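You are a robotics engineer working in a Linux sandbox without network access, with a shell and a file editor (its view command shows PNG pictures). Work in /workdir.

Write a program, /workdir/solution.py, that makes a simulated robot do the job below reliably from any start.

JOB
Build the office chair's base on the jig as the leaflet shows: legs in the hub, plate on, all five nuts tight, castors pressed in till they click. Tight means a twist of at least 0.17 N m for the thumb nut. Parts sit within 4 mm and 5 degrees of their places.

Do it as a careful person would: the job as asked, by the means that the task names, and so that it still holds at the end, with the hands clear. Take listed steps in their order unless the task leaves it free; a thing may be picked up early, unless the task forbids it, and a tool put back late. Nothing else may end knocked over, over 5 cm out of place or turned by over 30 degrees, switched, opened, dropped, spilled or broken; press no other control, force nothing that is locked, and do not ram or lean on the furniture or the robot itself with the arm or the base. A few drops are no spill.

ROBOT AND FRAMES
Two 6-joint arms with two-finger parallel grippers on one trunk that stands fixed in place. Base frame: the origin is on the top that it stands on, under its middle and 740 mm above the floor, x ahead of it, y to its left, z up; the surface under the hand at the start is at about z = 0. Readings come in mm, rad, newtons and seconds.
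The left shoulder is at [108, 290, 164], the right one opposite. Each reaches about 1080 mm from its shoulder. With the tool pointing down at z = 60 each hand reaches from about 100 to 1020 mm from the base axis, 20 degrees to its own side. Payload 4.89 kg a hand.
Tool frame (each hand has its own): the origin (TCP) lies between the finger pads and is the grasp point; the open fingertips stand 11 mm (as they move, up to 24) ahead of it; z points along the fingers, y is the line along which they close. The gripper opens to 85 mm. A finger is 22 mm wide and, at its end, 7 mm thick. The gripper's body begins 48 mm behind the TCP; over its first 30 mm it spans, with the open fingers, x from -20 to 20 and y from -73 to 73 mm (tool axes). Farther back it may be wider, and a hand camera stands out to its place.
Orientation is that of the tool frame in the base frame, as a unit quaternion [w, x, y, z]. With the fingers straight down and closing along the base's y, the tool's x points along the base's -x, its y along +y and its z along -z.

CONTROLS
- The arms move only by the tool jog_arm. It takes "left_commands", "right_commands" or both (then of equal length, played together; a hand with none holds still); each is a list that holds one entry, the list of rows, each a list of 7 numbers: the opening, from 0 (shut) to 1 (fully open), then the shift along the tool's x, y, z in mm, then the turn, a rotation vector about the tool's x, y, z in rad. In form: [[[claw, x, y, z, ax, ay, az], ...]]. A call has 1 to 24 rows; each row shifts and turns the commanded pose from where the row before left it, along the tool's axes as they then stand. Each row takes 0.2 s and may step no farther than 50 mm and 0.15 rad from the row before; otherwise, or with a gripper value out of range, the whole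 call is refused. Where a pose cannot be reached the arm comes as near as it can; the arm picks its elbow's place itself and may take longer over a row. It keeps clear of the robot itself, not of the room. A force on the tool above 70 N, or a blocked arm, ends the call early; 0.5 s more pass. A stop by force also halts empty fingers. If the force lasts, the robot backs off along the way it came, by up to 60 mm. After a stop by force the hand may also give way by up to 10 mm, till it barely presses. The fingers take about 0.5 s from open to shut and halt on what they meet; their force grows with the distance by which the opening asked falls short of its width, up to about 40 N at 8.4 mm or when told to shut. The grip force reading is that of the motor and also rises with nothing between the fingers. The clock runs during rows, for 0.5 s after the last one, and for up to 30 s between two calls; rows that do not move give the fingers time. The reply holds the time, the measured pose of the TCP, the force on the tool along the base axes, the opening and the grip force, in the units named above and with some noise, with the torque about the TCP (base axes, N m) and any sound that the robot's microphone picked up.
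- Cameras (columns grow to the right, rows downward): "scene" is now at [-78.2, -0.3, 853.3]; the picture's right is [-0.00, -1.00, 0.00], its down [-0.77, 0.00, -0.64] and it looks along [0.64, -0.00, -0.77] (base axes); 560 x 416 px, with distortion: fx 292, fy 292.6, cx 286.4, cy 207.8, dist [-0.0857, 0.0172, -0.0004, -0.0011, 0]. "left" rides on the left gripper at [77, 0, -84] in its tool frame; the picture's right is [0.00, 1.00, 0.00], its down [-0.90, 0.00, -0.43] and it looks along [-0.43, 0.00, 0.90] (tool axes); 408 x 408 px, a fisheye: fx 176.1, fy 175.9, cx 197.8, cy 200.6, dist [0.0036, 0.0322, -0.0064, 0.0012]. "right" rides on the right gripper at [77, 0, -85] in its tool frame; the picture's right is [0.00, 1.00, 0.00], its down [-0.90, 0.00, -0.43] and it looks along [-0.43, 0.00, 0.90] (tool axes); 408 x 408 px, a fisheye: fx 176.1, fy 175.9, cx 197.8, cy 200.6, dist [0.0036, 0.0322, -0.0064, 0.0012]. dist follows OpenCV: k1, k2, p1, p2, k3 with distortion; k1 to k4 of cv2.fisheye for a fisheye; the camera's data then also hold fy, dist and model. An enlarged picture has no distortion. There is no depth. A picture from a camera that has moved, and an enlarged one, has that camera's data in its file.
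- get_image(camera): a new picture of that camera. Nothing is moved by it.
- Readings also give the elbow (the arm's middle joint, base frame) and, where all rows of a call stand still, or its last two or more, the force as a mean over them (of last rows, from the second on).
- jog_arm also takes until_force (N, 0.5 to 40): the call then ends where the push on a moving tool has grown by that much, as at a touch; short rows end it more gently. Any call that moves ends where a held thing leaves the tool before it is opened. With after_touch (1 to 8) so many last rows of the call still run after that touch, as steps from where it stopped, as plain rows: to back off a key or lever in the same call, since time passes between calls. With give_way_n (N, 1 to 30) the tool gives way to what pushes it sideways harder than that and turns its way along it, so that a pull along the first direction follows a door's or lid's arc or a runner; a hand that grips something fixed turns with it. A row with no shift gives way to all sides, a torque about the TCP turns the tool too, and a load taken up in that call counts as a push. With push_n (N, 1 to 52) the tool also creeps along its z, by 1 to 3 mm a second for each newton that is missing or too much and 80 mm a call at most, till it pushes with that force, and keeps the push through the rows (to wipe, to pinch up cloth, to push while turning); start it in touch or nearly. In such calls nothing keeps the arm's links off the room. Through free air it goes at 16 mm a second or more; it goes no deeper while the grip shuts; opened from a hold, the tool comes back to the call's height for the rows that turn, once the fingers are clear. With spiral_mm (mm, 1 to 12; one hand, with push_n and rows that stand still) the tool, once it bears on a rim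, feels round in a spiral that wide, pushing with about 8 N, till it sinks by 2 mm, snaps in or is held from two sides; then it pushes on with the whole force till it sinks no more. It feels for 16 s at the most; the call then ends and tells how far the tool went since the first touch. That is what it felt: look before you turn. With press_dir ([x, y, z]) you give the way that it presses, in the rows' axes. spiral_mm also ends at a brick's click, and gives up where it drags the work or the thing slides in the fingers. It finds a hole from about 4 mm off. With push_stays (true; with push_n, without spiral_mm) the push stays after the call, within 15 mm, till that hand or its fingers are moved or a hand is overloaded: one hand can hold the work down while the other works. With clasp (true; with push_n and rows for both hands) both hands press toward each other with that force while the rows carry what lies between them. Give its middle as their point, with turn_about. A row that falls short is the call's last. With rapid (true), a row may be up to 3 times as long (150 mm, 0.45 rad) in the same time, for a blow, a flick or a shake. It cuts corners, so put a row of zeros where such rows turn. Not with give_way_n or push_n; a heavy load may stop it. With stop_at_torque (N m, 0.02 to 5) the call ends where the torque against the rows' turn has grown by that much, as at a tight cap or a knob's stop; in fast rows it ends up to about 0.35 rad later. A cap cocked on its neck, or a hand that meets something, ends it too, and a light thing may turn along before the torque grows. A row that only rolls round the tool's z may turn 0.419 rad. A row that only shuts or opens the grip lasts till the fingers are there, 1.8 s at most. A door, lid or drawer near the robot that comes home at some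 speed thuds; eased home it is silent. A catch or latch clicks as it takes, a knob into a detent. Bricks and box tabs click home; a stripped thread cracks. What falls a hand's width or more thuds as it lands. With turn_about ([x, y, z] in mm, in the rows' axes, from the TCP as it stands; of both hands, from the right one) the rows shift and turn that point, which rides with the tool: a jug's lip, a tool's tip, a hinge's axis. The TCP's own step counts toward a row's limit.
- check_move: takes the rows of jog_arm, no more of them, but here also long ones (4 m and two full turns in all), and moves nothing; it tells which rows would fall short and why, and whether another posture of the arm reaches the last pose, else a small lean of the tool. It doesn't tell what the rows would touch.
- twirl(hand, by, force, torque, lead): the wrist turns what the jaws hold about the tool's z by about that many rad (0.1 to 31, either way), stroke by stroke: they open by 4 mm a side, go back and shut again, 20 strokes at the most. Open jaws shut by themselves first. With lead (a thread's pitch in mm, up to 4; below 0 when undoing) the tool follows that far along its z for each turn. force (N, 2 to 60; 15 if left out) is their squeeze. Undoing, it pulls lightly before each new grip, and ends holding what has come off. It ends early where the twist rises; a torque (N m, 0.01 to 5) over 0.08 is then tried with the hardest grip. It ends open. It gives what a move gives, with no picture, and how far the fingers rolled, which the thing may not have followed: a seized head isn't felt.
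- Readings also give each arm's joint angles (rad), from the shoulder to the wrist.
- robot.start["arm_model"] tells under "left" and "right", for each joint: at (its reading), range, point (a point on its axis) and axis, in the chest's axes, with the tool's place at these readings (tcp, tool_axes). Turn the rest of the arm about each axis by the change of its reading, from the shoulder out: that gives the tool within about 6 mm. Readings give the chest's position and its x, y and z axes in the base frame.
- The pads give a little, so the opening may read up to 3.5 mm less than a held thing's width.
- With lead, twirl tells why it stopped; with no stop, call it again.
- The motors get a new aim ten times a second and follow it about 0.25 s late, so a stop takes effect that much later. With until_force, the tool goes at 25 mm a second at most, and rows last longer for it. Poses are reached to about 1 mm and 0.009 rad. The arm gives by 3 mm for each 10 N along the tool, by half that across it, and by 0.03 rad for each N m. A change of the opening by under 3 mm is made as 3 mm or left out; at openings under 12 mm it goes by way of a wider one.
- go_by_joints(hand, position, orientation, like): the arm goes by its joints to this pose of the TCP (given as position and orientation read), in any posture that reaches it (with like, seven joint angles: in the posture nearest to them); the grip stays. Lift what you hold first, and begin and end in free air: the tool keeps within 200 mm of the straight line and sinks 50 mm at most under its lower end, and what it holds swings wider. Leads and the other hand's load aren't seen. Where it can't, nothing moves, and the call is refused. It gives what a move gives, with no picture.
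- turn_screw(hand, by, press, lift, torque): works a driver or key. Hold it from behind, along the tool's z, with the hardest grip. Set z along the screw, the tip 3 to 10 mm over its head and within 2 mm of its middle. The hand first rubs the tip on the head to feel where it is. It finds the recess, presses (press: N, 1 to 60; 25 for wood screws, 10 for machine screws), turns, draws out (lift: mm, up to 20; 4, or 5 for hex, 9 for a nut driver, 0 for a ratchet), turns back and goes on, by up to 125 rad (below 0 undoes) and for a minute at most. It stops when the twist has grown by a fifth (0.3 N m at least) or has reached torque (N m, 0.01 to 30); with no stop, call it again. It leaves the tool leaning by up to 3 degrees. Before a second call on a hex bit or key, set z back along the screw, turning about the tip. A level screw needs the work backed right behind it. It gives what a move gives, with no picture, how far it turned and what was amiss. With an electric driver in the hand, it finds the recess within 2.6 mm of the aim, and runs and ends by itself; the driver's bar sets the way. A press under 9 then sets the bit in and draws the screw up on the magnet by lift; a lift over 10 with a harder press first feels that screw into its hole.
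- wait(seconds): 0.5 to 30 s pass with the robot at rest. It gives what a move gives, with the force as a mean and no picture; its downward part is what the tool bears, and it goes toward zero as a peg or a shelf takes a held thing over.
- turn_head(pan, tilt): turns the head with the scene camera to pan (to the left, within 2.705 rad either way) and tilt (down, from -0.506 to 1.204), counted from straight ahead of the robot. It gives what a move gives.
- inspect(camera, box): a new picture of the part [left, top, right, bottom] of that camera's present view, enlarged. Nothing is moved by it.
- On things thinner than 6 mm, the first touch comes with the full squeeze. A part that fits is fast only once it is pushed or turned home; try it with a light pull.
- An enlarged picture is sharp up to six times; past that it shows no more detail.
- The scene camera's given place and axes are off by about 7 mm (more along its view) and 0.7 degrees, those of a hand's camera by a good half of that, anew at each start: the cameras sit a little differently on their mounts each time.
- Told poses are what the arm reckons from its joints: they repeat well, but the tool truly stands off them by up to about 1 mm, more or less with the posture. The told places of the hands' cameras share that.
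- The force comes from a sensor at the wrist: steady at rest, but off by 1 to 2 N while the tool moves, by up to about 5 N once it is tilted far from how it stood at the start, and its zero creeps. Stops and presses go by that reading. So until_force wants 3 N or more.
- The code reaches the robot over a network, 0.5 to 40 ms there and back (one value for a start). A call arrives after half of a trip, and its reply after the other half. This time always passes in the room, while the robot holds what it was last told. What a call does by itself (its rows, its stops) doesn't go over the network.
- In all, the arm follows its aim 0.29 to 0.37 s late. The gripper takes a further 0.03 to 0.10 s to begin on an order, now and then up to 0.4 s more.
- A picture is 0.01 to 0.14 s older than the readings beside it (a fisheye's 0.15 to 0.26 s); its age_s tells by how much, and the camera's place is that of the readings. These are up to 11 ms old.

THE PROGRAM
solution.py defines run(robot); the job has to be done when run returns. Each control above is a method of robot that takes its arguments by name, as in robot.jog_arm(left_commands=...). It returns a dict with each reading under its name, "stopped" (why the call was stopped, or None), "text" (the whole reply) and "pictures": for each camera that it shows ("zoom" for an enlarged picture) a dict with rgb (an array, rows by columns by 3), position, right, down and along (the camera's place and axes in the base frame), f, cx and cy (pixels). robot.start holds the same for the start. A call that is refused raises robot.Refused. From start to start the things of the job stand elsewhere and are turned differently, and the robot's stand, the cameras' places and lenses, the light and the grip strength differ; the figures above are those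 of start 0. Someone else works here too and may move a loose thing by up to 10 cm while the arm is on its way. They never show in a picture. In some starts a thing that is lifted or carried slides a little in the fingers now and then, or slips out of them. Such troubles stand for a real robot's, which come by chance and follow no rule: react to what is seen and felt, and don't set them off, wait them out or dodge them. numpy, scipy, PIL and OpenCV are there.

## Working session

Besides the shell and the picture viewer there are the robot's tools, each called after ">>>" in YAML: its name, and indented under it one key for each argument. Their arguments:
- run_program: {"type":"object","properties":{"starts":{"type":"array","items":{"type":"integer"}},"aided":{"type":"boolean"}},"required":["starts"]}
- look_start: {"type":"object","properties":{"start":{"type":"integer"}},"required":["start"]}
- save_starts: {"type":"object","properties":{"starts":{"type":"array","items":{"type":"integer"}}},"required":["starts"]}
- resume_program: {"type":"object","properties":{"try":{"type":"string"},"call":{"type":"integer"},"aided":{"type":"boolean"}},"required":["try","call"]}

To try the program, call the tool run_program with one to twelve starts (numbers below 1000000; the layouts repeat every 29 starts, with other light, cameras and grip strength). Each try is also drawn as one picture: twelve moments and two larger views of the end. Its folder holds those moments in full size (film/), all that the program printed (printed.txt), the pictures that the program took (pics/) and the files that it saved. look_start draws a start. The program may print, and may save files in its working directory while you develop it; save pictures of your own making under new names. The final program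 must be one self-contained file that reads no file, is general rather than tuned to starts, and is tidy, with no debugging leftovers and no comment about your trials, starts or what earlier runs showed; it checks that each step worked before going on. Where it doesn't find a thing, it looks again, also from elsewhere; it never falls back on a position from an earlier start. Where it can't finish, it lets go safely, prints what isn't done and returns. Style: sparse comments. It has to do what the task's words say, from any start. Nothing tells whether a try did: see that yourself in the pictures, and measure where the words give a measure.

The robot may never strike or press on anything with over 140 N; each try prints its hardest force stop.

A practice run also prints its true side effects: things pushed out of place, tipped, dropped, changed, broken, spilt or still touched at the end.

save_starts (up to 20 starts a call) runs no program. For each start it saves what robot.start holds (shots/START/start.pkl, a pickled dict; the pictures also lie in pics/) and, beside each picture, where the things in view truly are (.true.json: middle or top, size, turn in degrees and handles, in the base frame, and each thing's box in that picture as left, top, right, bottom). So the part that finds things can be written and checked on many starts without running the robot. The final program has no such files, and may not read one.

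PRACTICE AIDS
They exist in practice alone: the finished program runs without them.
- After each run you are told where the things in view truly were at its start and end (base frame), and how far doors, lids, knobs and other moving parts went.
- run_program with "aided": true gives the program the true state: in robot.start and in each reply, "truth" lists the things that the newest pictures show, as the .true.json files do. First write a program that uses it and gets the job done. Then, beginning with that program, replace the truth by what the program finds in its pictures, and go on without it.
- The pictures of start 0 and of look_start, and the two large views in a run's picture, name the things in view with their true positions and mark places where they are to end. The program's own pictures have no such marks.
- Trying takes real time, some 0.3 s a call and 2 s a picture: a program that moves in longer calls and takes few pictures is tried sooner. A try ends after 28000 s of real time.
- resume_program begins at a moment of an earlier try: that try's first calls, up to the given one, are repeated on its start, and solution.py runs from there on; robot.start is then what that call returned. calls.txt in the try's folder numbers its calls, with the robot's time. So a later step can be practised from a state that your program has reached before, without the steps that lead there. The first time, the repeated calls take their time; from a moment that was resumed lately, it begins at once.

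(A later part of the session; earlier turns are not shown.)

```bash
cd /workdir/dev; cat src/d_vision.py src/g_grasps.py
```

```text
# ---------------------------------------------------------------- seeing

@dataclass(eq=False)
class Thing:
    shape: Shape
    pose: np.ndarray
    loose: bool = False

    @property
    def centre(self):
        return carry(self.pose, self.shape.centre)

    def hides(self, points, eye, skin=0.5):
        rays = unit(eye - points)
        near = norm(np.cross(self.centre - points, rays), axis=1) < self.shape.radius + abs(skin)
        local = inv(self.pose)
        near[near] = self.shape.hides(carry(local, points[near]), carry(local, eye), skin)
        return near


class Picture:
    def __init__(self, data, mount, balls):
        """mount corrects the camera's told pose; balls (x, y, z, radius) stand for the robot."""
        self.data, self.mount = data, mount
        self.told = frame(data["position"], np.transpose([data["right"], data["down"], data["along"]]))
        self.balls = balls[norm(balls[:, :3] - self.eye, axis=1) > balls[:, 3] + 15]
        self.tones = np.sqrt(data["rgb"].astype(np.float32) / 255)
        self.blurred = {}

    @property
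    def eye(self):
        return (self.told @ self.mount)[:3, 3]

    def project(self, points, nudge=np.eye(4)):
        data, pose = self.data, self.told @ self.mount @ nudge
        x, y, z = np.moveaxis((points - pose[:3, 3]) @ pose[:3, :3], -1, 0)
        if data.get("model") == "fisheye":
            radius = np.hypot(x, y) + 1e-9
            angle = np.arctan2(radius, z)
            gain = angle * np.polyval([*data["dist"][3::-1], 1], np.minimum(angle, 1.6) ** 2) / radius
        else:
            gain = 1 / np.maximum(z, 1e-3)
            if data.get("model"):
                gain *= np.polyval([*data["dist"][1::-1], 1], np.minimum((x * x + y * y) * gain ** 2, 2))
        return np.stack([data["cx"] + data["f"] * gain * x, data["cy"] + data.get("fy", data["f"]) * gain * y], -1)

    def scale(self, point):
        """Pixels to the millimetre."""
        return self.data["f"] / norm(point - self.eye)

    def frames(self, pixels):
        inside = np.all((pixels > 4) & (pixels < np.array(self.tones.shape[1::-1]) - 5), axis=-1)
        if self.data.get("model") == "fisheye":
            inside &= norm(pixels - (self.data["cx"], self.data["cy"]), axis=-1) < 0.46 * len(self.tones)
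        return inside

    def shows(self, points, scenery=(), skin=0.5):
        shown = self.frames(self.project(points))
        rays, toward = points[shown] - self.eye, self.balls[:, :3] - self.eye
        depth = np.clip(unit(rays) @ toward.T, 0, norm(rays, axis=1)[:, None])
        miss = (toward ** 2).sum(1) - 2 * depth * (unit(rays) @ toward.T) + depth ** 2
        shown[shown] = np.all(miss > (self.balls[:, 3] + 2) ** 2, axis=1)
        for thing in scenery:
            shown[shown] = ~thing.hides(points[shown], self.eye, skin)
        return shown

    def smooth(self, grain):
        """The blurred picture and the noise of a difference across that grain."""
        if grain not in self.blurred:
            image = cv2.GaussianBlur(self.tones, (0, 0), 0.8 * grain)
            noise = np.percentile(norm(image[::3, 2 * grain:] - image[::3, :-2 * grain], axis=2), 30)
            self.blurred[grain] = image, noise
        return self.blurred[grain]

    def edges(self, shape, pose, scenery):
        """The shape's edge rows that this picture should show, in the shape's frame."""
        rows = shape.outline(carry(inv(pose), self.eye))
        return rows[self.shows(carry(pose, rows[:, :3]), scenery)]

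    def trace(self, rows, pose):
        """Pixels of edge rows, the direction across each, and whether that is known to be the lighter side."""
        pixels = self.project(carry(pose, rows[:, :3]))
        along = unit(self.project(carry(pose, rows[:, :3] + 0.1 * rows[:, 3:6])) - pixels)
        across = along[:, ::-1] * (-1, 1)
        lighter = ((self.project(carry(pose, rows[:, :3] + 0.1 * rows[:, 6:])) - pixels) * across).sum(1)
        return pixels, across * np.where(lighter < 0, -1, 1)[:, None], np.any(rows[:, 6:], axis=1)


def sample(image, pixels):
    pixels = pixels.astype(np.float32)
    return cv2.remap(image, pixels[..., 0], pixels[..., 1], cv2.INTER_CUBIC, borderMode=cv2.BORDER_REPLICATE)


def match(picture, rows, pose, window):
    """For each edge row the likeliest edge within window pixels: its place, the way across it and its weight."""
    pixels, across, sided = picture.trace(rows, pose)
    grain = max(1, round(window / 5))
    image, noise = picture.smooth(grain)
    steps = np.arange(-window - grain, window + 1.1 * grain, grain / 4)
    probes = pixels[:, None] + steps[:, None] * across[:, None]
    profile = np.mean([sample(image, probes + k * grain * across[:, None, ::-1] * (-1, 1)) for k in (-2, -1, 0, 1, 2)], axis=0)
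    change, steps = profile[:, 8:] - profile[:, :-8], steps[5:-5]
    strength = norm(change, axis=2) * ((change.sum(2) > 0) | ~sided[:, None])
    before, middle, after = strength[:, :-2], strength[:, 1:-1], strength[:, 2:]
    peaks = (middle - 1.5 * noise - 0.005).clip(0) * (middle >= before) * (middle > after)
    best = np.arange(len(rows)), np.argmax(np.sqrt(peaks) * np.exp(-(steps / window) ** 2), axis=1)
    vertex = (before - after)[best] / np.minimum(2 * (before - 2 * middle + after)[best], -1e-6)
    offset = steps[best[1]] + grain / 4 * vertex.clip(-1, 1)
    return pixels + offset[:, None] * across, across, (peaks[best] / 0.03).clip(0, 1)


Fit = namedtuple("Fit", "pose share evidence")


def likeliest(fits):
    return max(fits, key=lambda found: found.evidence)


def fit(shape, pose, pictures, slack, windows=(5, 3, 1.5, 0.8), scenery=(), pivot=None, mount_slack=None):
    """Lays the shape's edges onto the pictures; gives the pose and how well the edges are met.

    slack is how far the pose may be off about the pivot (mm and degrees). With mount_slack the pictures' mount
    is corrected as well.
    """
    pivot = shift(*carry(pose, shape.centre)) if pivot is None else pivot
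    slack = np.r_[slack, [] if mount_slack is None else mount_slack]
    slack = np.where(np.arange(len(slack)) % 6 < 3, slack, np.radians(slack))
    numbers, start = np.zeros(len(slack)), inv(pivot) @ pose

    def misses(numbers):
        now = pivot @ twist(numbers[:6] * slack[:6]) @ start
        nudge = np.eye(4) if mount_slack is None else twist(numbers[6:] * slack[6:])
        return np.concatenate([((picture.project(carry(now, rows[:, :3]), nudge) - found) * across).sum(1)
                               for picture, rows, found, across, _, _ in views])

    for window in windows:
        views = []
        for picture in pictures:
            rows = picture.edges(shape, pose, scenery)
            if len(rows) >= 12:
                scale = picture.scale(pivot[:3, 3])
                width = max(2.0, window * scale)
                views.append((picture, rows, *match(picture, rows, pose, width),
                              np.tile([width, 0.3 + 0.15 * scale, min(1.0, 30 / len(rows))], (len(rows), 1))))
        if not views:
            return Fit(pose, 0.0, -np.inf)
        weights = np.concatenate([view[4] for view in views])
        width, error, share = np.vstack([view[5] for view in views]).T
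        for _ in range(3):
            miss = misses(numbers)
            slopes = np.transpose([(misses(numbers + 1e-3 * step) - miss) / 1e-3 for step in np.eye(len(slack))])
            trust = weights * share / error ** 2 / (1 + (3 * miss / width) ** 2)
            numbers -= np.linalg.solve(slopes.T * trust @ slopes + np.eye(len(slack)), slopes.T * trust @ miss + numbers)
        pose = pivot @ twist(numbers[:6] * slack[:6]) @ start
        if mount_slack is not None:
            for picture in pictures:
                picture.mount = picture.mount @ twist(numbers[6:] * slack[6:])
            miss, numbers[6:] = misses(np.r_[numbers[:6], np.zeros(6)]), 0
        else:
            miss = misses(numbers)
    met = np.sqrt(weights) * (abs(miss) < 2 * error)
    return Fit(pose, float(met.mean()), float((met - 0.45).sum() - (numbers ** 2).sum()))


def search(shape, poses, pictures, span, step, scenery=(), count=4):
    """The best few of these poses, each tried at level offsets of up to span."""
    ticks = np.arange(-span, span + step / 2, step)
    offsets = box(ticks, ticks, [0])
    scores, counts = np.zeros((len(poses), len(offsets))), np.zeros((len(poses), len(offsets)))
    ways = circle((0, 0, 0), "z", 1, np.arange(16) * 22.5)[1][:, :2].astype(np.float32)
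    for picture in pictures:
        reach = max(1, round(0.7 * step * picture.scale(carry(poses[0], shape.centre))))
        image, noise = picture.smooth(max(1, reach // 3))
        slope = np.stack([cv2.Sobel(image.sum(2), cv2.CV_32F, *order) for order in ((1, 0), (0, 1))], -1) * max(1, reach // 3) / 7
        size = norm(slope, axis=2, keepdims=True) + 1e-6
        answer = np.sqrt(((size - 2 * noise - 0.005) / 0.1).clip(0, 1)) * (slope @ ways.T / size).clip(0) ** 8
        answer = cv2.dilate(answer, cv2.getStructuringElement(cv2.MORPH_ELLIPSE, (2 * reach + 1,) * 2))
        answer = np.dstack([answer, np.maximum(answer, np.roll(answer, 8, axis=2))]) - 0.7 * answer.mean(2, keepdims=True)
        for k, pose in enumerate(poses):
            rows = picture.edges(shape, pose, scenery) if span < shape.radius / 2 else shape.outline(carry(inv(pose), picture.eye))
            rows = rows[::1 + len(rows) // 150]
            _, across, sided = picture.trace(rows, pose)
            pixels = picture.project(carry(pose, rows[:, :3]) + offsets[:, None]).round()
            inside = picture.frames(pixels)
            u, v = np.moveaxis((pixels * inside[..., None]).astype(int), -1, 0)
            scores[k] += (answer[v, u, np.argmax(across @ ways.T, axis=1) + 16 * ~sided] * inside).sum(1)
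            counts[k] += inside.sum(1)
    scores /= counts + 0.2 * counts.max() + 1
    best = []
    for index in np.argsort(-scores, axis=None)[:400]:
        k, j = divmod(index, len(offsets))
        pose = shift(*offsets[j]) @ poses[k]
        if len(best) < count and all(norm(carry(pose, shape.corners) - carry(other, shape.corners), axis=1).max() > 3 * step
                                     for other in best):
            best.append(pose)
    return best


# ---------------------------------------------------------------- grasps and plans

REGRASP_COST = 6.0
FLATS = 48.0


@dataclass(eq=False)
class Grasp:
    pose: np.ndarray
    width: float
    cost: float


def pinches(contact, width, reach, tilt, cost=0.0, turned_cost=0.0):
    """The two grasps, half a turn apart, that close along the y of contact with the fingertips reach beyond it."""
    pose = contact @ turn("y", tilt) @ shift(z=reach - fingertip(width))
    return [Grasp(pose, width, cost), Grasp(pose @ turn("z", 180), width, cost + turned_cost)]


def leg_grasps():
    for x, z, width, cost in ((112, -11, 47.3, 0), (135, -8, 45.4, 1), (158, -5, 43.4, 3)):
        for tilt in range(-50, 60, 10):
            yield from pinches(shift(x, 0, z) @ DOWN, width, 10, tilt, cost + abs(tilt) / 25, turned_cost=2)


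def plate_grasps():
    for angle, tilt in itertools.product(range(0, 180, 18), range(-48, 60, 12)):
        reach = (5.7 - 11 * np.sin(np.radians(abs(tilt)))) / np.cos(np.radians(tilt))
        yield from pinches(turn("z", angle) @ shift(z=10) @ DOWN, 55, reach, tilt, abs(tilt) / 12)


def nut_grasps():
    for angle, tilt in itertools.product(np.arange(0, 180, 22.5), (0, -20, 20, -40, 40, -55, 55, -90, 90, -130, 130, 180)):
        cost = 0.5 * (tilt != 0) + 0.5 * (angle % 45 == 0)
        yield from pinches(turn("z", angle) @ shift(z=15) @ DOWN, 24, 8 if tilt == 0 else 3, tilt, cost)
    for angle, aside in itertools.product(range(0, 180, 15), (-5, 5)):
        yield from pinches(turn("z", angle) @ shift(aside, 0, 15) @ DOWN, 24, 1, 0, 4)


def castor_grasps():
    for tilt in range(-180, 180, 15):
        yield from pinches(shift(12, 0, 35) @ DOWN, FLATS, 14, tilt)
        yield from pinches(shift(20, 0, 29) @ turn("z", 90) @ DOWN, 57, 12, tilt, 1)
        for slope in (35, 55, 80):
            yield from pinches(shift(*AXLE) @ turn("y", slope) @ turn("z", 90) @ DOWN, 53.5, 12, tilt, 2.5)
    for tilt in (-55, -50):
        yield from pinches(shift(12, 0, 35) @ DOWN, FLATS, 14, tilt)
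    for slope, tilt in itertools.product(range(0, 180, 15), (-90, 90)):
        yield from pinches(shift(*AXLE) @ turn("y", slope) @ turn("z", 90) @ DOWN, 55, -8, tilt, 4)


def leaflet_grasps():
    for y, tilt in itertools.product(range(-160, 161, 40), (-30, 0, 30)):
        yield from pinches(shift(-152.5, y, 263) @ turn("y", -30.2) @ turn("z", 90) @ DOWN, 26, 25, tilt, abs(y) / 50 + abs(tilt) / 30)


def fitting(shape, grasps):
    """Those grasps in which the opened hand keeps clear of the part itself."""
    part = [Thing(shape, np.eye(4))]
    return [grasp for grasp in grasps if all(
        gap(placed(grasp.pose @ shift(z=-back), hand_balls(grasp.width + PLAY)), part).min() > 0.9 for back in (0, 12, 25))]


GRASPS = {shape: fitting(shape, grasps()) for shape, grasps in (
    (LEG, leg_grasps), (PLATE, plate_grasps), (NUT, nut_grasps), (CASTOR, castor_grasps), (LEAFLET, leaflet_grasps))}
Place = namedtuple("Place", "pose base cost", defaults=(None, 0.0))
Move = namedtuple("Move", "cost thing arm grasp place")


def without(things, unwanted):
    return [thing for thing in things if thing is not unwanted]


def awkwardness(arm, poses, grasps, things):
    """For each pose of a part and each grasp, the cost of taking it from there or of putting it there."""
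    tools = np.array(poses)[:, None] @ np.array([grasp.pose for grasp in grasps]).reshape(-1, 4, 4)
    slant = 180 - lean(tools)
    gaps = np.where(slant < 78, 8.0, -np.inf)
    widths = np.broadcast_to([grasp.width for grasp in grasps], gaps.shape)
    roll = np.zeros(gaps.shape)
    for back, up in ((0, 0), (BACK, 0), (0, BACK), (BACK / 2, 0), (0, BACK / 2)):
        for width in np.unique(widths):
            chosen = (widths == width) & (gaps > 0.5)
            if chosen.any():
                moved = shift(z=up) @ tools[chosen] @ shift(z=-back)
                gaps[chosen] = np.minimum(gaps[chosen], arm.clearance(moved, width + PLAY, things, most=8.0))
                roll[chosen] = np.maximum(roll[chosen], abs(arm.solve(moved)[0][:, 5]))
    return np.where((gaps > 0.5) & (roll < 2.96), (slant / 40) ** 2 + 10 / gaps.clip(0.5) - 1.25 + 8 * (roll - 2.55).clip(0), np.inf)


def plan(arms, things, parts, goals, stops, dislikes):
    """The first move of the cheapest way to get one of the parts to a goal; it may be taken anew at the stops."""
    grasps, places = GRASPS[parts[0].shape], goals + stops
    own = np.array([[grasp.cost + dislikes[arm, grasp] for grasp in grasps] for arm in arms])
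    take = own + [[awkwardness(arm, [part.pose], grasps, without(things, part))[0] for arm in arms] for part in parts]
    put = np.full((len(places), *own.shape), np.inf)
    for k, arm in enumerate(arms):
        useful = np.flatnonzero((take[:, k].min(0) < np.inf) | bool(stops and take.min() < np.inf))
        put[:, k, useful] = awkwardness(arm, [place.pose for place in places], [grasps[g] for g in useful],
                                        things if len(parts) > 1 else without(things, parts[0]))
    put += np.array([place.cost for place in places])[:, None, None]
    onward = np.r_[np.zeros(len(goals)), np.full(len(stops), np.inf)]
    for _ in range(3):
        in_hand = (put + onward[:, None, None]).min(0)
        onward[len(goals):] = (put[len(goals):] + own + in_hand).min((1, 2)) + REGRASP_COST
    costs = take[:, None] + put + onward[:, None, None]
    t, p, k, g = np.unravel_index(np.argmin(costs), costs.shape)
    return Move(costs[t, p, k, g], parts[t], arms[k], grasps[g], places[p])
```

```bash
cd /workdir/dev; cat hooks.py lib.py build.py ed.py notwirl.py; ls ../runs; ls ../runs/021*/ | head -50
```

```text
# ---- dev hooks
import pickle, time, base64, zlib, sys, traceback
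np.set_printoptions(precision=1, suppress=True, linewidth=220)
_call = Bench.call
NCALL = [0]
VERBOSE = [False]
DEG = np.array([1, 1, 1, 57.3, 57.3, 57.3])
T0 = time.time()
def call(self, control, **a):
    try: r = _call(self, control, **a)
    finally: NCALL[0] += 1
    if r.get('stopped') or r.get('heard') or 'push_n' in a or control == 'twirl' or VERBOSE[0] and control not in ('inspect', 'get_image'):
        side = 'left' if ('left_commands' in a or a.get('hand') == 'left' or a.get('camera') == 'left') else 'right'
        extra = [l[:150] for l in r['text'].split('\n') if not l.startswith(('left_', 'right_', 'chest', 'head', 'time:', 'truth', 'left joints allow', 'right joints allow'))]
        extra = [l.replace('the force on the tool changed by as much as was asked', 'TOUCH').split('; the commanded')[0] for l in extra]
        g = self.reading
        print(f"    #{NCALL[0]} t={r['time']} {control} {({k: v for k, v in a.items() if 'commands' not in k and k != 'press_dir'})} p={g[side+'_position']} F={g[side+'_ft_force']} w={g[side+'_gripper_width']} g={g[side+'_grasp_force']} {extra}")
    return r
Bench.call = call
_pic = Picture.__init__
def pinit(self, data, mount, balls):
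    _pic(self, data, mount, balls); self.n = NCALL[0]
    d = dict(data); d['rgb'] = cv2.imencode('.jpg', d['rgb'], [cv2.IMWRITE_JPEG_QUALITY, 98])[1]
    pickle.dump((d, mount, balls), open(f'p{NCALL[0]:04d}.pkl', 'wb'))
Picture.__init__ = pinit
NAMES = {LEG: 'leg', PLATE: 'plate', NUT: 'nut', CASTOR: 'castor'}
ALLN = {**NAMES, HUB: 'hub', LEAFLET: 'leaflet', JIG: 'jig'}
def show(T): return f"{T[:3,3]} ypr {Rotation.from_matrix(T[:3,:3]).as_euler('ZYX', degrees=True)}"
def checkpoint(j, label):
    b = j.bench; parts = [t for t in b.things if t.shape in NAMES]
    st = dict(hub=b.hub.pose, leaflet=b.leaflet.pose, home=j.leaflet_home, left=len(j.steps), mounts=[a.mount for a in b.arms], n=NCALL[0],
              lenses={h: (b.lenses[h]['cx'], b.lenses[h]['cy'], b.lenses[h]['f']) for h in ('left', 'right')},
              things=[(NAMES[t.shape], t.pose, t.loose) for t in parts],
              dislikes=[(a.side, NAMES[s], k, j.dislikes[a, g]) for a in b.arms for s in NAMES for k, g in enumerate(GRASPS[s]) if j.dislikes[a, g]],
              arms=[(a.claw, a.aim, parts.index(a.load) if a.load in parts else None, a.hold) for a in b.arms])
    pickle.dump(st, open(f'cp_{label}.pkl', 'wb'))
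def restore(j):
    b = j.bench; st = pickle.loads(zlib.decompress(base64.b64decode(STATE))); NCALL[0] = st['n']; shapes = {v: k for k, v in NAMES.items()}
    b.set_hub(st['hub']); b.leaflet.pose = st['leaflet']; j.leaflet_home = st['home']; del j.steps[:len(j.steps) - st['left']]
    ts = [Thing(shapes[n], T, l) for n, T, l in st['things']]; b.things += ts
    b.lenses = {h: dict(cx=c[0], cy=c[1], f=c[2], rgb=range(408)) for h, c in st['lenses'].items()}
    for side, s, k, v in st['dislikes']: j.dislikes[getattr(b, side), GRASPS[shapes[s]][k]] = v
    for a, m, (claw, aim, load, hold) in zip(b.arms, st['mounts'], st['arms']):
        a.mount, a.claw, a.aim, a.hold = m, claw, aim, hold; a.load = None if load is None else ts[load]
        if a.load: a.grasp = Grasp(inv(hold), a.width, 0)
BENCH = [None]
def near(shape, pose):
    c = carry(pose, shape.centre); ts = [t for t in BENCH[0].reading.get('truth', []) if ALLN.get(shape, '?') in t['name']]
    if not ts: return ''
    t = min(ts, key=lambda t: norm(t['centre'] - c))
    return f"| est-true {c - t['centre']} yaw {t['yaw']} tilt {t['tilt']}"
_rec = Bench.recognise
def rec(self, kind, point, pictures, scenery):
    t0 = time.time(); r = _rec(self, kind, point, pictures, scenery); pose, share, ev = r
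    print('    recognise', kind.name, [p.n for p in pictures], '->', show(pose), f'{share:.2f} {ev:.0f}', near(kind.shape, pose), f'{time.time()-t0:.1f}s'); return r
Bench.recognise = rec
_fit = fit
def fit(shape, pose, pictures, *a, **k):
    r = _fit(shape, pose, pictures, *a, **k); f = sys._getframe(1)
    if f.f_code.co_name == '<listcomp>': f = f.f_back
    who = f.f_code.co_name
    if who in ('study', 'glance', 'measure_hold', 'hover', 'tighten', 'find_leaflet', 'calibrate', 'confirm'):
        step = untwist(inv(pose) @ r.pose) * DEG; step[:3] = carry(r.pose, shape.centre) - carry(pose, shape.centre)
        print('   ', who, ALLN[shape], [p.n for p in pictures], step, f'{r.share:.2f} {r.evidence:.0f}', near(shape, r.pose) if shape in NAMES else show(r.pose) if who != 'hover' else '')
    return r
def logged(cls, method, text=lambda *a: '', after=None):
    f = getattr(cls, method)
    def g(*a, **k):
        print(f'  {method} #{NCALL[0]}', text(*a)); r = f(*a, **k)
        if after: print('   ->', after(r, *a))
        return r
    setattr(cls, method, g)
def about_move(j):
    m = j.move
    return '' if m is None else f'cost {m.cost:.1f} w {m.grasp.width} g {show(m.grasp.pose)} to {"table" if m.place.base is None else "seat"} {show(m.place.pose)}'
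logged(Hands, 'take', lambda j, arm, thing, grasp: f'{arm.side} {name(thing)} at {thing.centre} {about_move(j)}', lambda r, j, arm, *a: f'width {arm.width}')
logged(Hands, 'insert', after=lambda r, j, arm, place: f'depth {untwist(inv(place.pose) @ arm.pose @ arm.hold) * DEG}')
for m in ('set_down', 'press_home', 'tighten', 'slide_leaflet'): logged(Hands, m)
logged(Hands, 'look_at', lambda j, p, d: f'{p} {d}')
logged(Job, 'put_aside', lambda j, t: f'{name(t)} {t.centre}')
logged(Job, 'make_room', lambda j, m, *a: f'cost {m.cost:.1f}')
_attempt = Job.attempt
def attempt(self, label, *a):
    checkpoint(self, label.replace(' ', '')); b = self.bench
    print(f'== {label} call {NCALL[0]} t={b.reading["time"]} real {time.time()-T0:.0f} missing', [b.missing(k) for k in KINDS.values()], flush=True)
    if STOP and label.startswith(STOP): return False
    return _attempt(self, label, *a)
Job.attempt = attempt
_init = Job.__init__
def init(self, robot):
    _init(self, robot); BENCH[0] = self.bench
    if STATE: restore(self)
Job.__init__ = init
STOP = None
import glob,pickle,sys,time,os
HERE=os.path.dirname(os.path.abspath(__file__))
exec(compile(''.join(open(f).read() for f in sorted(glob.glob(HERE+'/src/[a-z]_*.py'))),'allsrc','exec'))
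np.set_printoptions(precision=2,suppress=True,linewidth=190)
sys.path.insert(0,HERE+'/..')
def load(f): return pickle.load(open(f,'rb'))
def overlay(pic,items,sc=1.0,gam=0.7,crop=None):
    im=(255*(pic.data['rgb']/255.)**gam).astype('uint8'); im=cv2.resize(im,None,fx=sc,fy=sc,interpolation=cv2.INTER_CUBIC)
    for sh,T in items:
        for u,v in (pic.project(carry(T,pic.edges(sh,T,())[:,:3]))+.5)*sc-.5: cv2.circle(im,(int(round(u*8)),int(round(v*8))),6,(0,255,0),-1,cv2.LINE_AA,3)
    return im if crop is None else im[crop[1]:crop[3],crop[0]:crop[2]]
def sheet(ims,cols,out=HERE+'/../pics/m.png'):
    w=max(i.shape[1] for i in ims); h=max(i.shape[0] for i in ims); W=np.zeros((h*((len(ims)+cols-1)//cols),w*cols,3),'uint8')
    for k,i in enumerate(ims): W[k//cols*h:k//cols*h+i.shape[0],k%cols*w:k%cols*w+i.shape[1]]=i
    cv2.imwrite(out,W[...,::-1])
def told(s,h):
    q=s[h+'_orientation']; return frame(s[h+'_position'],Rotation.from_quat([*q[1:],q[0]]).as_matrix())
def jq(s,h): return np.delete(s[h+'_joint angles'],2)[None]
def robot_balls(s):
    out=[]
    for h in('left','right'):
        b=hand_balls(s[h+'_gripper_width']); out+=[Linkage(h).balls(jq(s,h))[0],np.c_[carry(told(s,h),b[:,:3]),b[:,3]]]
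    return np.vstack(out)
def true_things(n):
    import json; out={}
    for c in ('scene','left','right'):
        for t in json.load(open(f'{HERE}/../shots/{n}/pics/000_{c}.true.json'))['things']: out[(t['name'],tuple(t['centre']))]=t
    return [out[k] for k in sorted(out)]
def true_hub(n):
    L=[t['centre'] for t in true_things(n) if t['name']=='base leg']; return np.array([min(l[0] for l in L)+195,L[0][1]+401,62])
class FakeRobot:
    def __init__(s,n): s.start=load(f'{HERE}/../shots/{n}/start.pkl')
def getpic(run,n):
    d,m,b=load(glob.glob(f'{HERE}/../runs/{run:03d}_*/p{n:04d}.pkl')[0]); d['rgb']=cv2.imdecode(d['rgb'],1); return Picture(d,m,b)
SH={'leg':LEG,'plate':PLATE,'nut':NUT,'castor':CASTOR}
def bench_at(run,name,n=0):
    st=load(glob.glob(f'{HERE}/../runs/{run:03d}_*/cp_{name}.pkl')[0]); b=Bench(FakeRobot(n)); b.set_hub(st['hub']); b.leaflet.pose=st['leaflet']
    b.things+=[Thing(SH[k],T,l) for k,T,l in st['things']]; return b
def show(T): return f"{T[:3,3]} ypr {Rotation.from_matrix(T[:3,:3]).as_euler('ZYX', degrees=True)}"
def maskim(b,p):
    cells,seen,col=b.patches(p); im=255*(sample(p.data['rgb'],p.project(cells))/255)**.7*np.where(seen,1,.4)[...,None]
    for k,c in((NUTS,(255,0,255)),(PLATES,(255,255,0)),(CASTORS,(0,255,255))): im[col[k]]=im[col[k]]*.6+np.array(c)*.4
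    return im.astype('uint8')[::-1,::-1]
def true_bench(n):
    b=Bench(FakeRobot(n)); b.set_hub(shift(*true_hub(n))); b.leaflet.pose=load(HERE+'/leaflets.pkl')[n]
    for t in true_things(n):
        c=shift(*t['centre'])@turn('z',t['yaw'])
        if 'leg' in t['name']: sh,T=LEG,shift(t['centre'][0],t['centre'][1]-151,53.3)@turn('z',90)@turn('y',9.7)
        elif 'plate' in t['name']: sh,T=PLATE,c@turn('z',-18)@shift(z=-8.5)
        elif 'nut' in t['name']: sh,T=NUT,c@shift(z=-10.5)
        else: sh=CASTOR; T=c@(turn('x',90) if t['tilt']>60 else turn('y',t['tilt']))@shift(*-CASTOR.centre)
        b.things.append(Thing(sh,T,True))
    return b
def nm(t): return KINDS[t.shape].name if t.shape in KINDS else {ROOM:'room',JIG:'jig',HUB:'hub',LEAFLET:'leaflet',MAST:'mast'}[t.shape]
def why(arm,shape,poses,things,top=3):
    out=[]
    for P in poses:
      for g in GRASPS[shape]:
        T=P@g.pose
        if 180-lean(T)>78: continue
        M=np.array([shift(z=up)@T@shift(z=-back) for back,up in ((0,0),(BACK,0),(0,BACK),(BACK/2,0),(0,BACK/2))])
        q,ok=arm.solve(M)
        if not ok.all(): continue
        out.append((arm.clearance(M,g.width+PLAY,things,most=20.).min(),M,g,q))
    out.sort(key=lambda o:-o[0]); print('  ',arm.side,len(out),'reachable')
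    for c,M,g,q in out[:top]:
        res=[]
        for t in things:
            A=arm.balls(q); Hn=placed(M,hand_balls(g.width+PLAY))
            ga=gap(A.reshape(-1,4),[t]).reshape(A.shape[:2]); gh=gap(Hn.reshape(-1,4),[t]).reshape(Hn.shape[:2])
            if ga.min()<6: res.append((nm(t),'arm',round(ga.min()),tuple(map(int,np.unravel_index(ga.argmin(),ga.shape)))))
            if gh.min()<3: res.append((nm(t),'hand',round(gh.min()),tuple(map(int,np.unravel_index(gh.argmin(),gh.shape)))))
        print('     ',round(c,1),'w',g.width,'z',M[0][:3,2],'q',q[0],res)
import glob,sys,base64,zlib
src=''.join(open(f).read() for f in sorted(glob.glob('/workdir/dev/src/[a-z]_*.py')))
args=sys.argv[1:]
if args and args[0]!='final':
    src+=open('/workdir/dev/hooks.py').read()
    cp=[a for a in args if a.endswith('.pkl')]
    src+='\nSTATE = %r\n'%(base64.b64encode(zlib.compress(open(cp[0],'rb').read())) if cp else None)
    for a in args:
        if a.endswith('.py'): src+=open(a).read()
compile(src,'s','exec'); open('/workdir/solution.py','w').write(src); print(len(src.split('\n')),'lines')
def sub(f,a,b):
    f='/workdir/dev/src/'+f; s=open(f).read(); assert s.count(a)==1,(f,s.count(a),a); open(f,'w').write(s.replace(a,b))
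def between_(f,a,b,new):
    f='/workdir/dev/src/'+f; s=open(f).read(); i=s.index(a); j=s.index(b,i); open(f,'w').write(s[:i]+new+s[j:])
Hands.tighten = lambda *a: None
002_start1
004_start0
005_start0
006_start10
007_start10
008_start0
009_start0
010_start0
011_start0
012_start0
013_start0
014_start0
015_start0
016_start0
017_start0
018_start0
019_start0
020_start0
021_start0
calls.txt
cp_castor1.pkl
cp_castor2.pkl
cp_castor3.pkl
cp_castor4.pkl
cp_castor5.pkl
cp_clampplate.pkl
cp_findingthejig.pkl
cp_leg1.pkl
cp_leg2.pkl
cp_leg3.pkl
cp_leg4.pkl
cp_leg5.pkl
cp_thumbnut1.pkl
cp_thumbnut2.pkl
cp_thumbnut3.pkl
cp_thumbnut4.pkl
cp_thumbnut5.pkl
cp_tidyingup.pkl
film
film.png
p0000.pkl
p0003.pkl
p0006.pkl
p0008.pkl
p0010.pkl
p0012.pkl
p0014.pkl
p0016.pkl
p0018.pkl
p0020.pkl
p0022.pkl
p0023.pkl
p0024.pkl
p0025.pkl
p0026.pkl
p0027.pkl
p0028.pkl
p0029.pkl
p0030.pkl
p0031.pkl
p0032.pkl
p0034.pkl
p0035.pkl
p0037.pkl
p0041.pkl
p0043.pkl
p0046.pkl
p0048.pkl
p0050.pkl
```

```bash
cd /workdir/runs/021_start0; grep -n "^==" printed.txt; awk '/^== thumb nut 1/,/^== thumb nut 2/' printed.txt | cut -c1-260 | head -90
```

```text
1:== finding the jig call 0 t=0.0 real 0 missing [5, 1, 5, 5]
28:== leg 1 call 62 t=101.1 real 136 missing [0, 0, 0, 0]
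39:== leg 2 call 81 t=154.7 real 187 missing [0, 0, 0, 0]
51:== leg 3 call 101 t=196.9 real 239 missing [0, 0, 0, 0]
63:== leg 4 call 120 t=235.9 real 288 missing [0, 0, 0, 0]
76:== leg 5 call 140 t=275.5 real 337 missing [0, 0, 0, 0]
88:== clamp plate call 159 t=313.5 real 385 missing [0, 0, 0, 0]
110:== thumb nut 1 call 203 t=408.8 real 494 missing [0, 0, 0, 0]
159:== thumb nut 2 call 262 t=661.5 real 803 missing [0, 0, 0, 0]
185:== thumb nut 3 call 290 t=853.4 real 1024 missing [0, 0, 0, 0]
210:== thumb nut 4 call 320 t=1034.3 real 1228 missing [0, 0, 0, 0]
236:== thumb nut 5 call 350 t=1227.2 real 1448 missing [0, 0, 0, 0]
264:== castor 1 call 382 t=1430.6 real 1688 missing [0, 0, 0, 0]
333:== castor 2 call 465 t=1634.5 real 1970 missing [0, 0, 0, 0]
360:== castor 3 call 508 t=1739.4 real 2101 missing [0, 0, 0, 0]
378:== castor 4 call 535 t=1811.6 real 2206 missing [0, 0, 0, 0]
406:== castor 5 call 578 t=1913.2 real 2350 missing [0, 0, 0, 0]
670:== tidying up call 797 t=2507.0 real 3335 missing [0, 0, 0, 0]
== thumb nut 1 call 203 t=408.8 real 494 missing [0, 0, 0, 0]
    study nut [207, 209] [ 1.2 -1.1  0.1  0.1  2.1  0.7] 0.81 37 | est-true [-1.6 -0.9 -0.6] yaw -102.0 tilt 0
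    recognise thumb nut [207, 209] -> [500.  525.1  -0.1] ypr [-78.3  -0.   -2. ] 0.83 39 | est-true [-1.7 -0.8 -0.6] yaw -102.0 tilt 0 0.7s
  take #209 left thumb nut at [500.3 525.2  10.4] cost 0.1 w 24 g [ 0.  -0.  31.7] ypr [-67.5   0.  180. ] to seat [711.  128.4  70.3] ypr [96.  0.  0.]
    glance nut [211] [ 0.3  0.3  0.2  0.   0.1 -0.4] 0.87 22 | est-true [-1.3 -0.5 -0.4] yaw -102.0 tilt 0
   -> width 24.4
  insert #214 
    measure_hold nut [217] [-0.6 -0.4  3.7 24.8 10.2 -0.1] 0.67 -92 | est-true [0.7 0.4 4. ] yaw 73.0 tilt 2
    measure_hold nut [217] [-3.3 -1.9 -2.8  7.1  2.5 -0.7] 0.94 8 | est-true [1.  0.6 5.3] yaw 73.0 tilt 2
    measure_hold nut [217] [ 0.5  0.2  3.1  9.8  3.9 -0.5] 0.86 -4 | est-true [0.7 0.4 4.6] yaw 73.0 tilt 2
    measure_hold nut [217] [ 4.1  2.1  8.1  6.1  2.5 -0.4] 0.86 -17 | est-true [0.4 0.2 4.2] yaw 73.0 tilt 2
    measure_hold nut [217] [6.7 3.7 9.5 1.1 0.4 0.2] 0.76 -25 | est-true [-2.5 -1.3 -2.2] yaw 73.0 tilt 2
    measure_hold nut [219] [ 0.2  0.5  0.9 -0.3  0.   0.5] 0.86 13 | est-true [-1.5 -0.9  6.2] yaw 77.0 tilt 30
    hover plate [219] [-1.3  0.2  0.1  0.  -0.  -0. ] 0.99 23 | est-true [-1.6 -1.  -0.4] yaw -54.0 tilt 0
    #221 t=441.7 jog_arm {'until_force': 3} p=[702.9, 124.9, 103.0] F=[1.4, -0.2, 1.8] w=24.4 g=40.1 ['stopped in row 3 (left hand): TOUCH']
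    #222 t=452.9 jog_arm {'push_n': 11, 'spiral_mm': 4} p=[694.0, 117.7, 97.5] F=[0.6, -1.2, 2.1] w=24.4 g=39.6 ['the left tool went since the first touch: [-8.6, -7.1, -5.6]', 'stopped in row 6 (left hand): it sank and bears again, or is held from two sides']
    measure_hold nut [223] [ 0.1 -0.2  1.4  0.7  0.1 -1.3] 0.97 17 | est-true [-0.5 -0.1  7.8] yaw 76.0 tilt 26
    measure_hold nut [226] [-0.4 -0.1 -0.8  0.1  0.7  1. ] 0.94 17 | est-true [-1.  -0.7  6.1] yaw 77.0 tilt 27
    hover plate [226] [-1.3 -0.1  0.1  0.  -0.  -0. ] 0.91 20 | est-true [-1.7 -1.3 -0.4] yaw -54.0 tilt 0
    #228 t=458.2 jog_arm {'until_force': 3} p=[702.7, 123.9, 102.6] F=[1.5, -0.9, 1.8] w=24.4 g=39.8 ['stopped in row 3 (left hand): TOUCH']
    #229 t=475.5 jog_arm {'push_n': 11, 'spiral_mm': 4} p=[684.4, 122.4, 96.4] F=[0.9, -6.2, 8.3] w=24.4 g=39.8 ['the left tool went since the first touch: [-18.3, -1.7, -6.1]']
   -> depth [ 0.1 19.3  3.3 -0.4  0.3 -0.3]
    glance nut [232] [ -1.6   0.4  -0.6   0.4  -1.8 -13.1] 0.15 -16 | est-true [12.4 -0.2  4.2] yaw 71.0 tilt 0
thumb nut 1: the thumb nut does not lie in its seat
  look_at #232 [660.2 112.2   0. ] 300
    study nut [237, 239] [0.  1.  3.6 4.2 3.  2.6] 0.16 -32 | est-true [14.   0.4  8.4] yaw 71.0 tilt 0
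    recognise thumb nut [237, 239] -> [696.  127.8  64.3] ypr [-176.4   -1.2    2.4] 0.84 38 | est-true [-0.8 -0.8 -1.2] yaw 71.0 tilt 0 1.1s
  take #239 left thumb nut at [696.2 128.2  74.8] cost 0.9 w 24 g [-0.  -0.  31.7] ypr [-157.5    0.  -180. ] to seat [711.  128.4  70.3] ypr [36.  0.  0.]
    glance nut [241] [-0.6 -0.2  0.4 -0.2 -0.2  0.4] 0.87 21 | est-true [-1.4 -1.  -0.8] yaw 71.0 tilt 0
   -> width 24.4
  insert #244 
    measure_hold nut [248] [-1.2 -0.9 -1.3  0.6  0.7  0.2] 0.87 17 | est-true [-0.7 -0.2 -1.5] yaw -77.0 tilt 3
    hover plate [248] [-1.7  0.2  0.   0.  -0.  -0. ] 0.88 23 | est-true [-1.  -0.1 -0.5] yaw -54.0 tilt 0
    #250 t=511.6 jog_arm {'until_force': 3} p=[710.4, 128.1, 104.0] F=[1.2, -5.4, 1.5] w=23.5 g=39.8 ['stopped in row 9 (left hand): TOUCH']
   -> depth [-2.  -0.1  0.7  0.   0.1  0.1]
    glance nut [253] [ -1.6  -0.7   0.5   1.7   0.8 -10.4] 0.87 16 | est-true [-1.6 -1.3  0.3] yaw -89.0 tilt 0
  tighten #253 
    glance nut [255] [-1.1 -0.3 -0.4  1.1  0.4 -2.2] 0.63 3 | est-true [-1.1 -0.9 -0.6] yaw -89.0 tilt 0
    #257 t=584.6 twirl {'hand': 'left', 'by': 31.0, 'lead': 1.0, 'torque': 0.26} p=[711.2, 127.5, 97.5] F=[0.2, 0.0, 0.1] w=35.3 g=0.1 ['fingers rolled: 19.548', 'strokes: 7']
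    #258 t=654.1 twirl {'hand': 'left', 'by': 29.460845396000774, 'lead': 1.0, 'torque': 0.26} p=[710.8, 127.9, 95.2] F=[0.4, 0.5, -0.1] w=34.4 g=0.1 ['fingers rolled: 14.731', 'strokes: 7', 'stopped: the twist at the wrist rose to the torque asked for']
    tighten nut [262] [-0.  -0.2 -3.4  0.1 -0.   1.7] 0.48 -2 | est-true [-1.2 -1.1  1. ] yaw 93.0 tilt 0
    tighten nut [262] [-0.1 -0.  -3.3 -0.1 -0.  -2.6] 0.48 -1 | est-true [-1.2 -0.9  1. ] yaw 93.0 tilt 0
    tighten nut [262] [-0.1 -0.3 -4.3 -0.   0.1  1.7] 0.60 2 | est-true [-1.3 -1.2  0.1] yaw 93.0 tilt 0
    tighten nut [262] [-0.1 -0.3 -2.2  0.  -0.3 -8.5] 0.90 19 | est-true [-1.3 -1.2 -0.4] yaw 93.0 tilt 0
    tighten nut [262] [ 0.  -0.1 -1.6  0.1 -0.1  0.3] 0.51 2 | est-true [-1.2 -0.9  0.3] yaw 93.0 tilt 0
    tighten nut [262] [-0.1 -0.3 -2.3 -0.1  0.1  6. ] 0.88 19 | est-true [-1.3 -1.2 -0.4] yaw 93.0 tilt 0
    tighten nut [262] [-0.1 -0.3  0.2 -0.  -0.6 -8. ] 0.88 19 | est-true [-1.3 -1.1 -0.5] yaw 93.0 tilt 0
    tighten nut [262] [-0.2 -0.1 -1.1 -0.   0.2  5.9] 0.58 5 | est-true [-1.4 -1.  -1.8] yaw 93.0 tilt 0
    tighten nut [262] [-0.  -0.3  0.1 -0.2  0.   6.2] 0.90 21 | est-true [-1.3 -1.1 -0.5] yaw 93.0 tilt 0
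== thumb nut 2 call 262 t=661.5 real 803 missing [0, 0, 0, 0]
```

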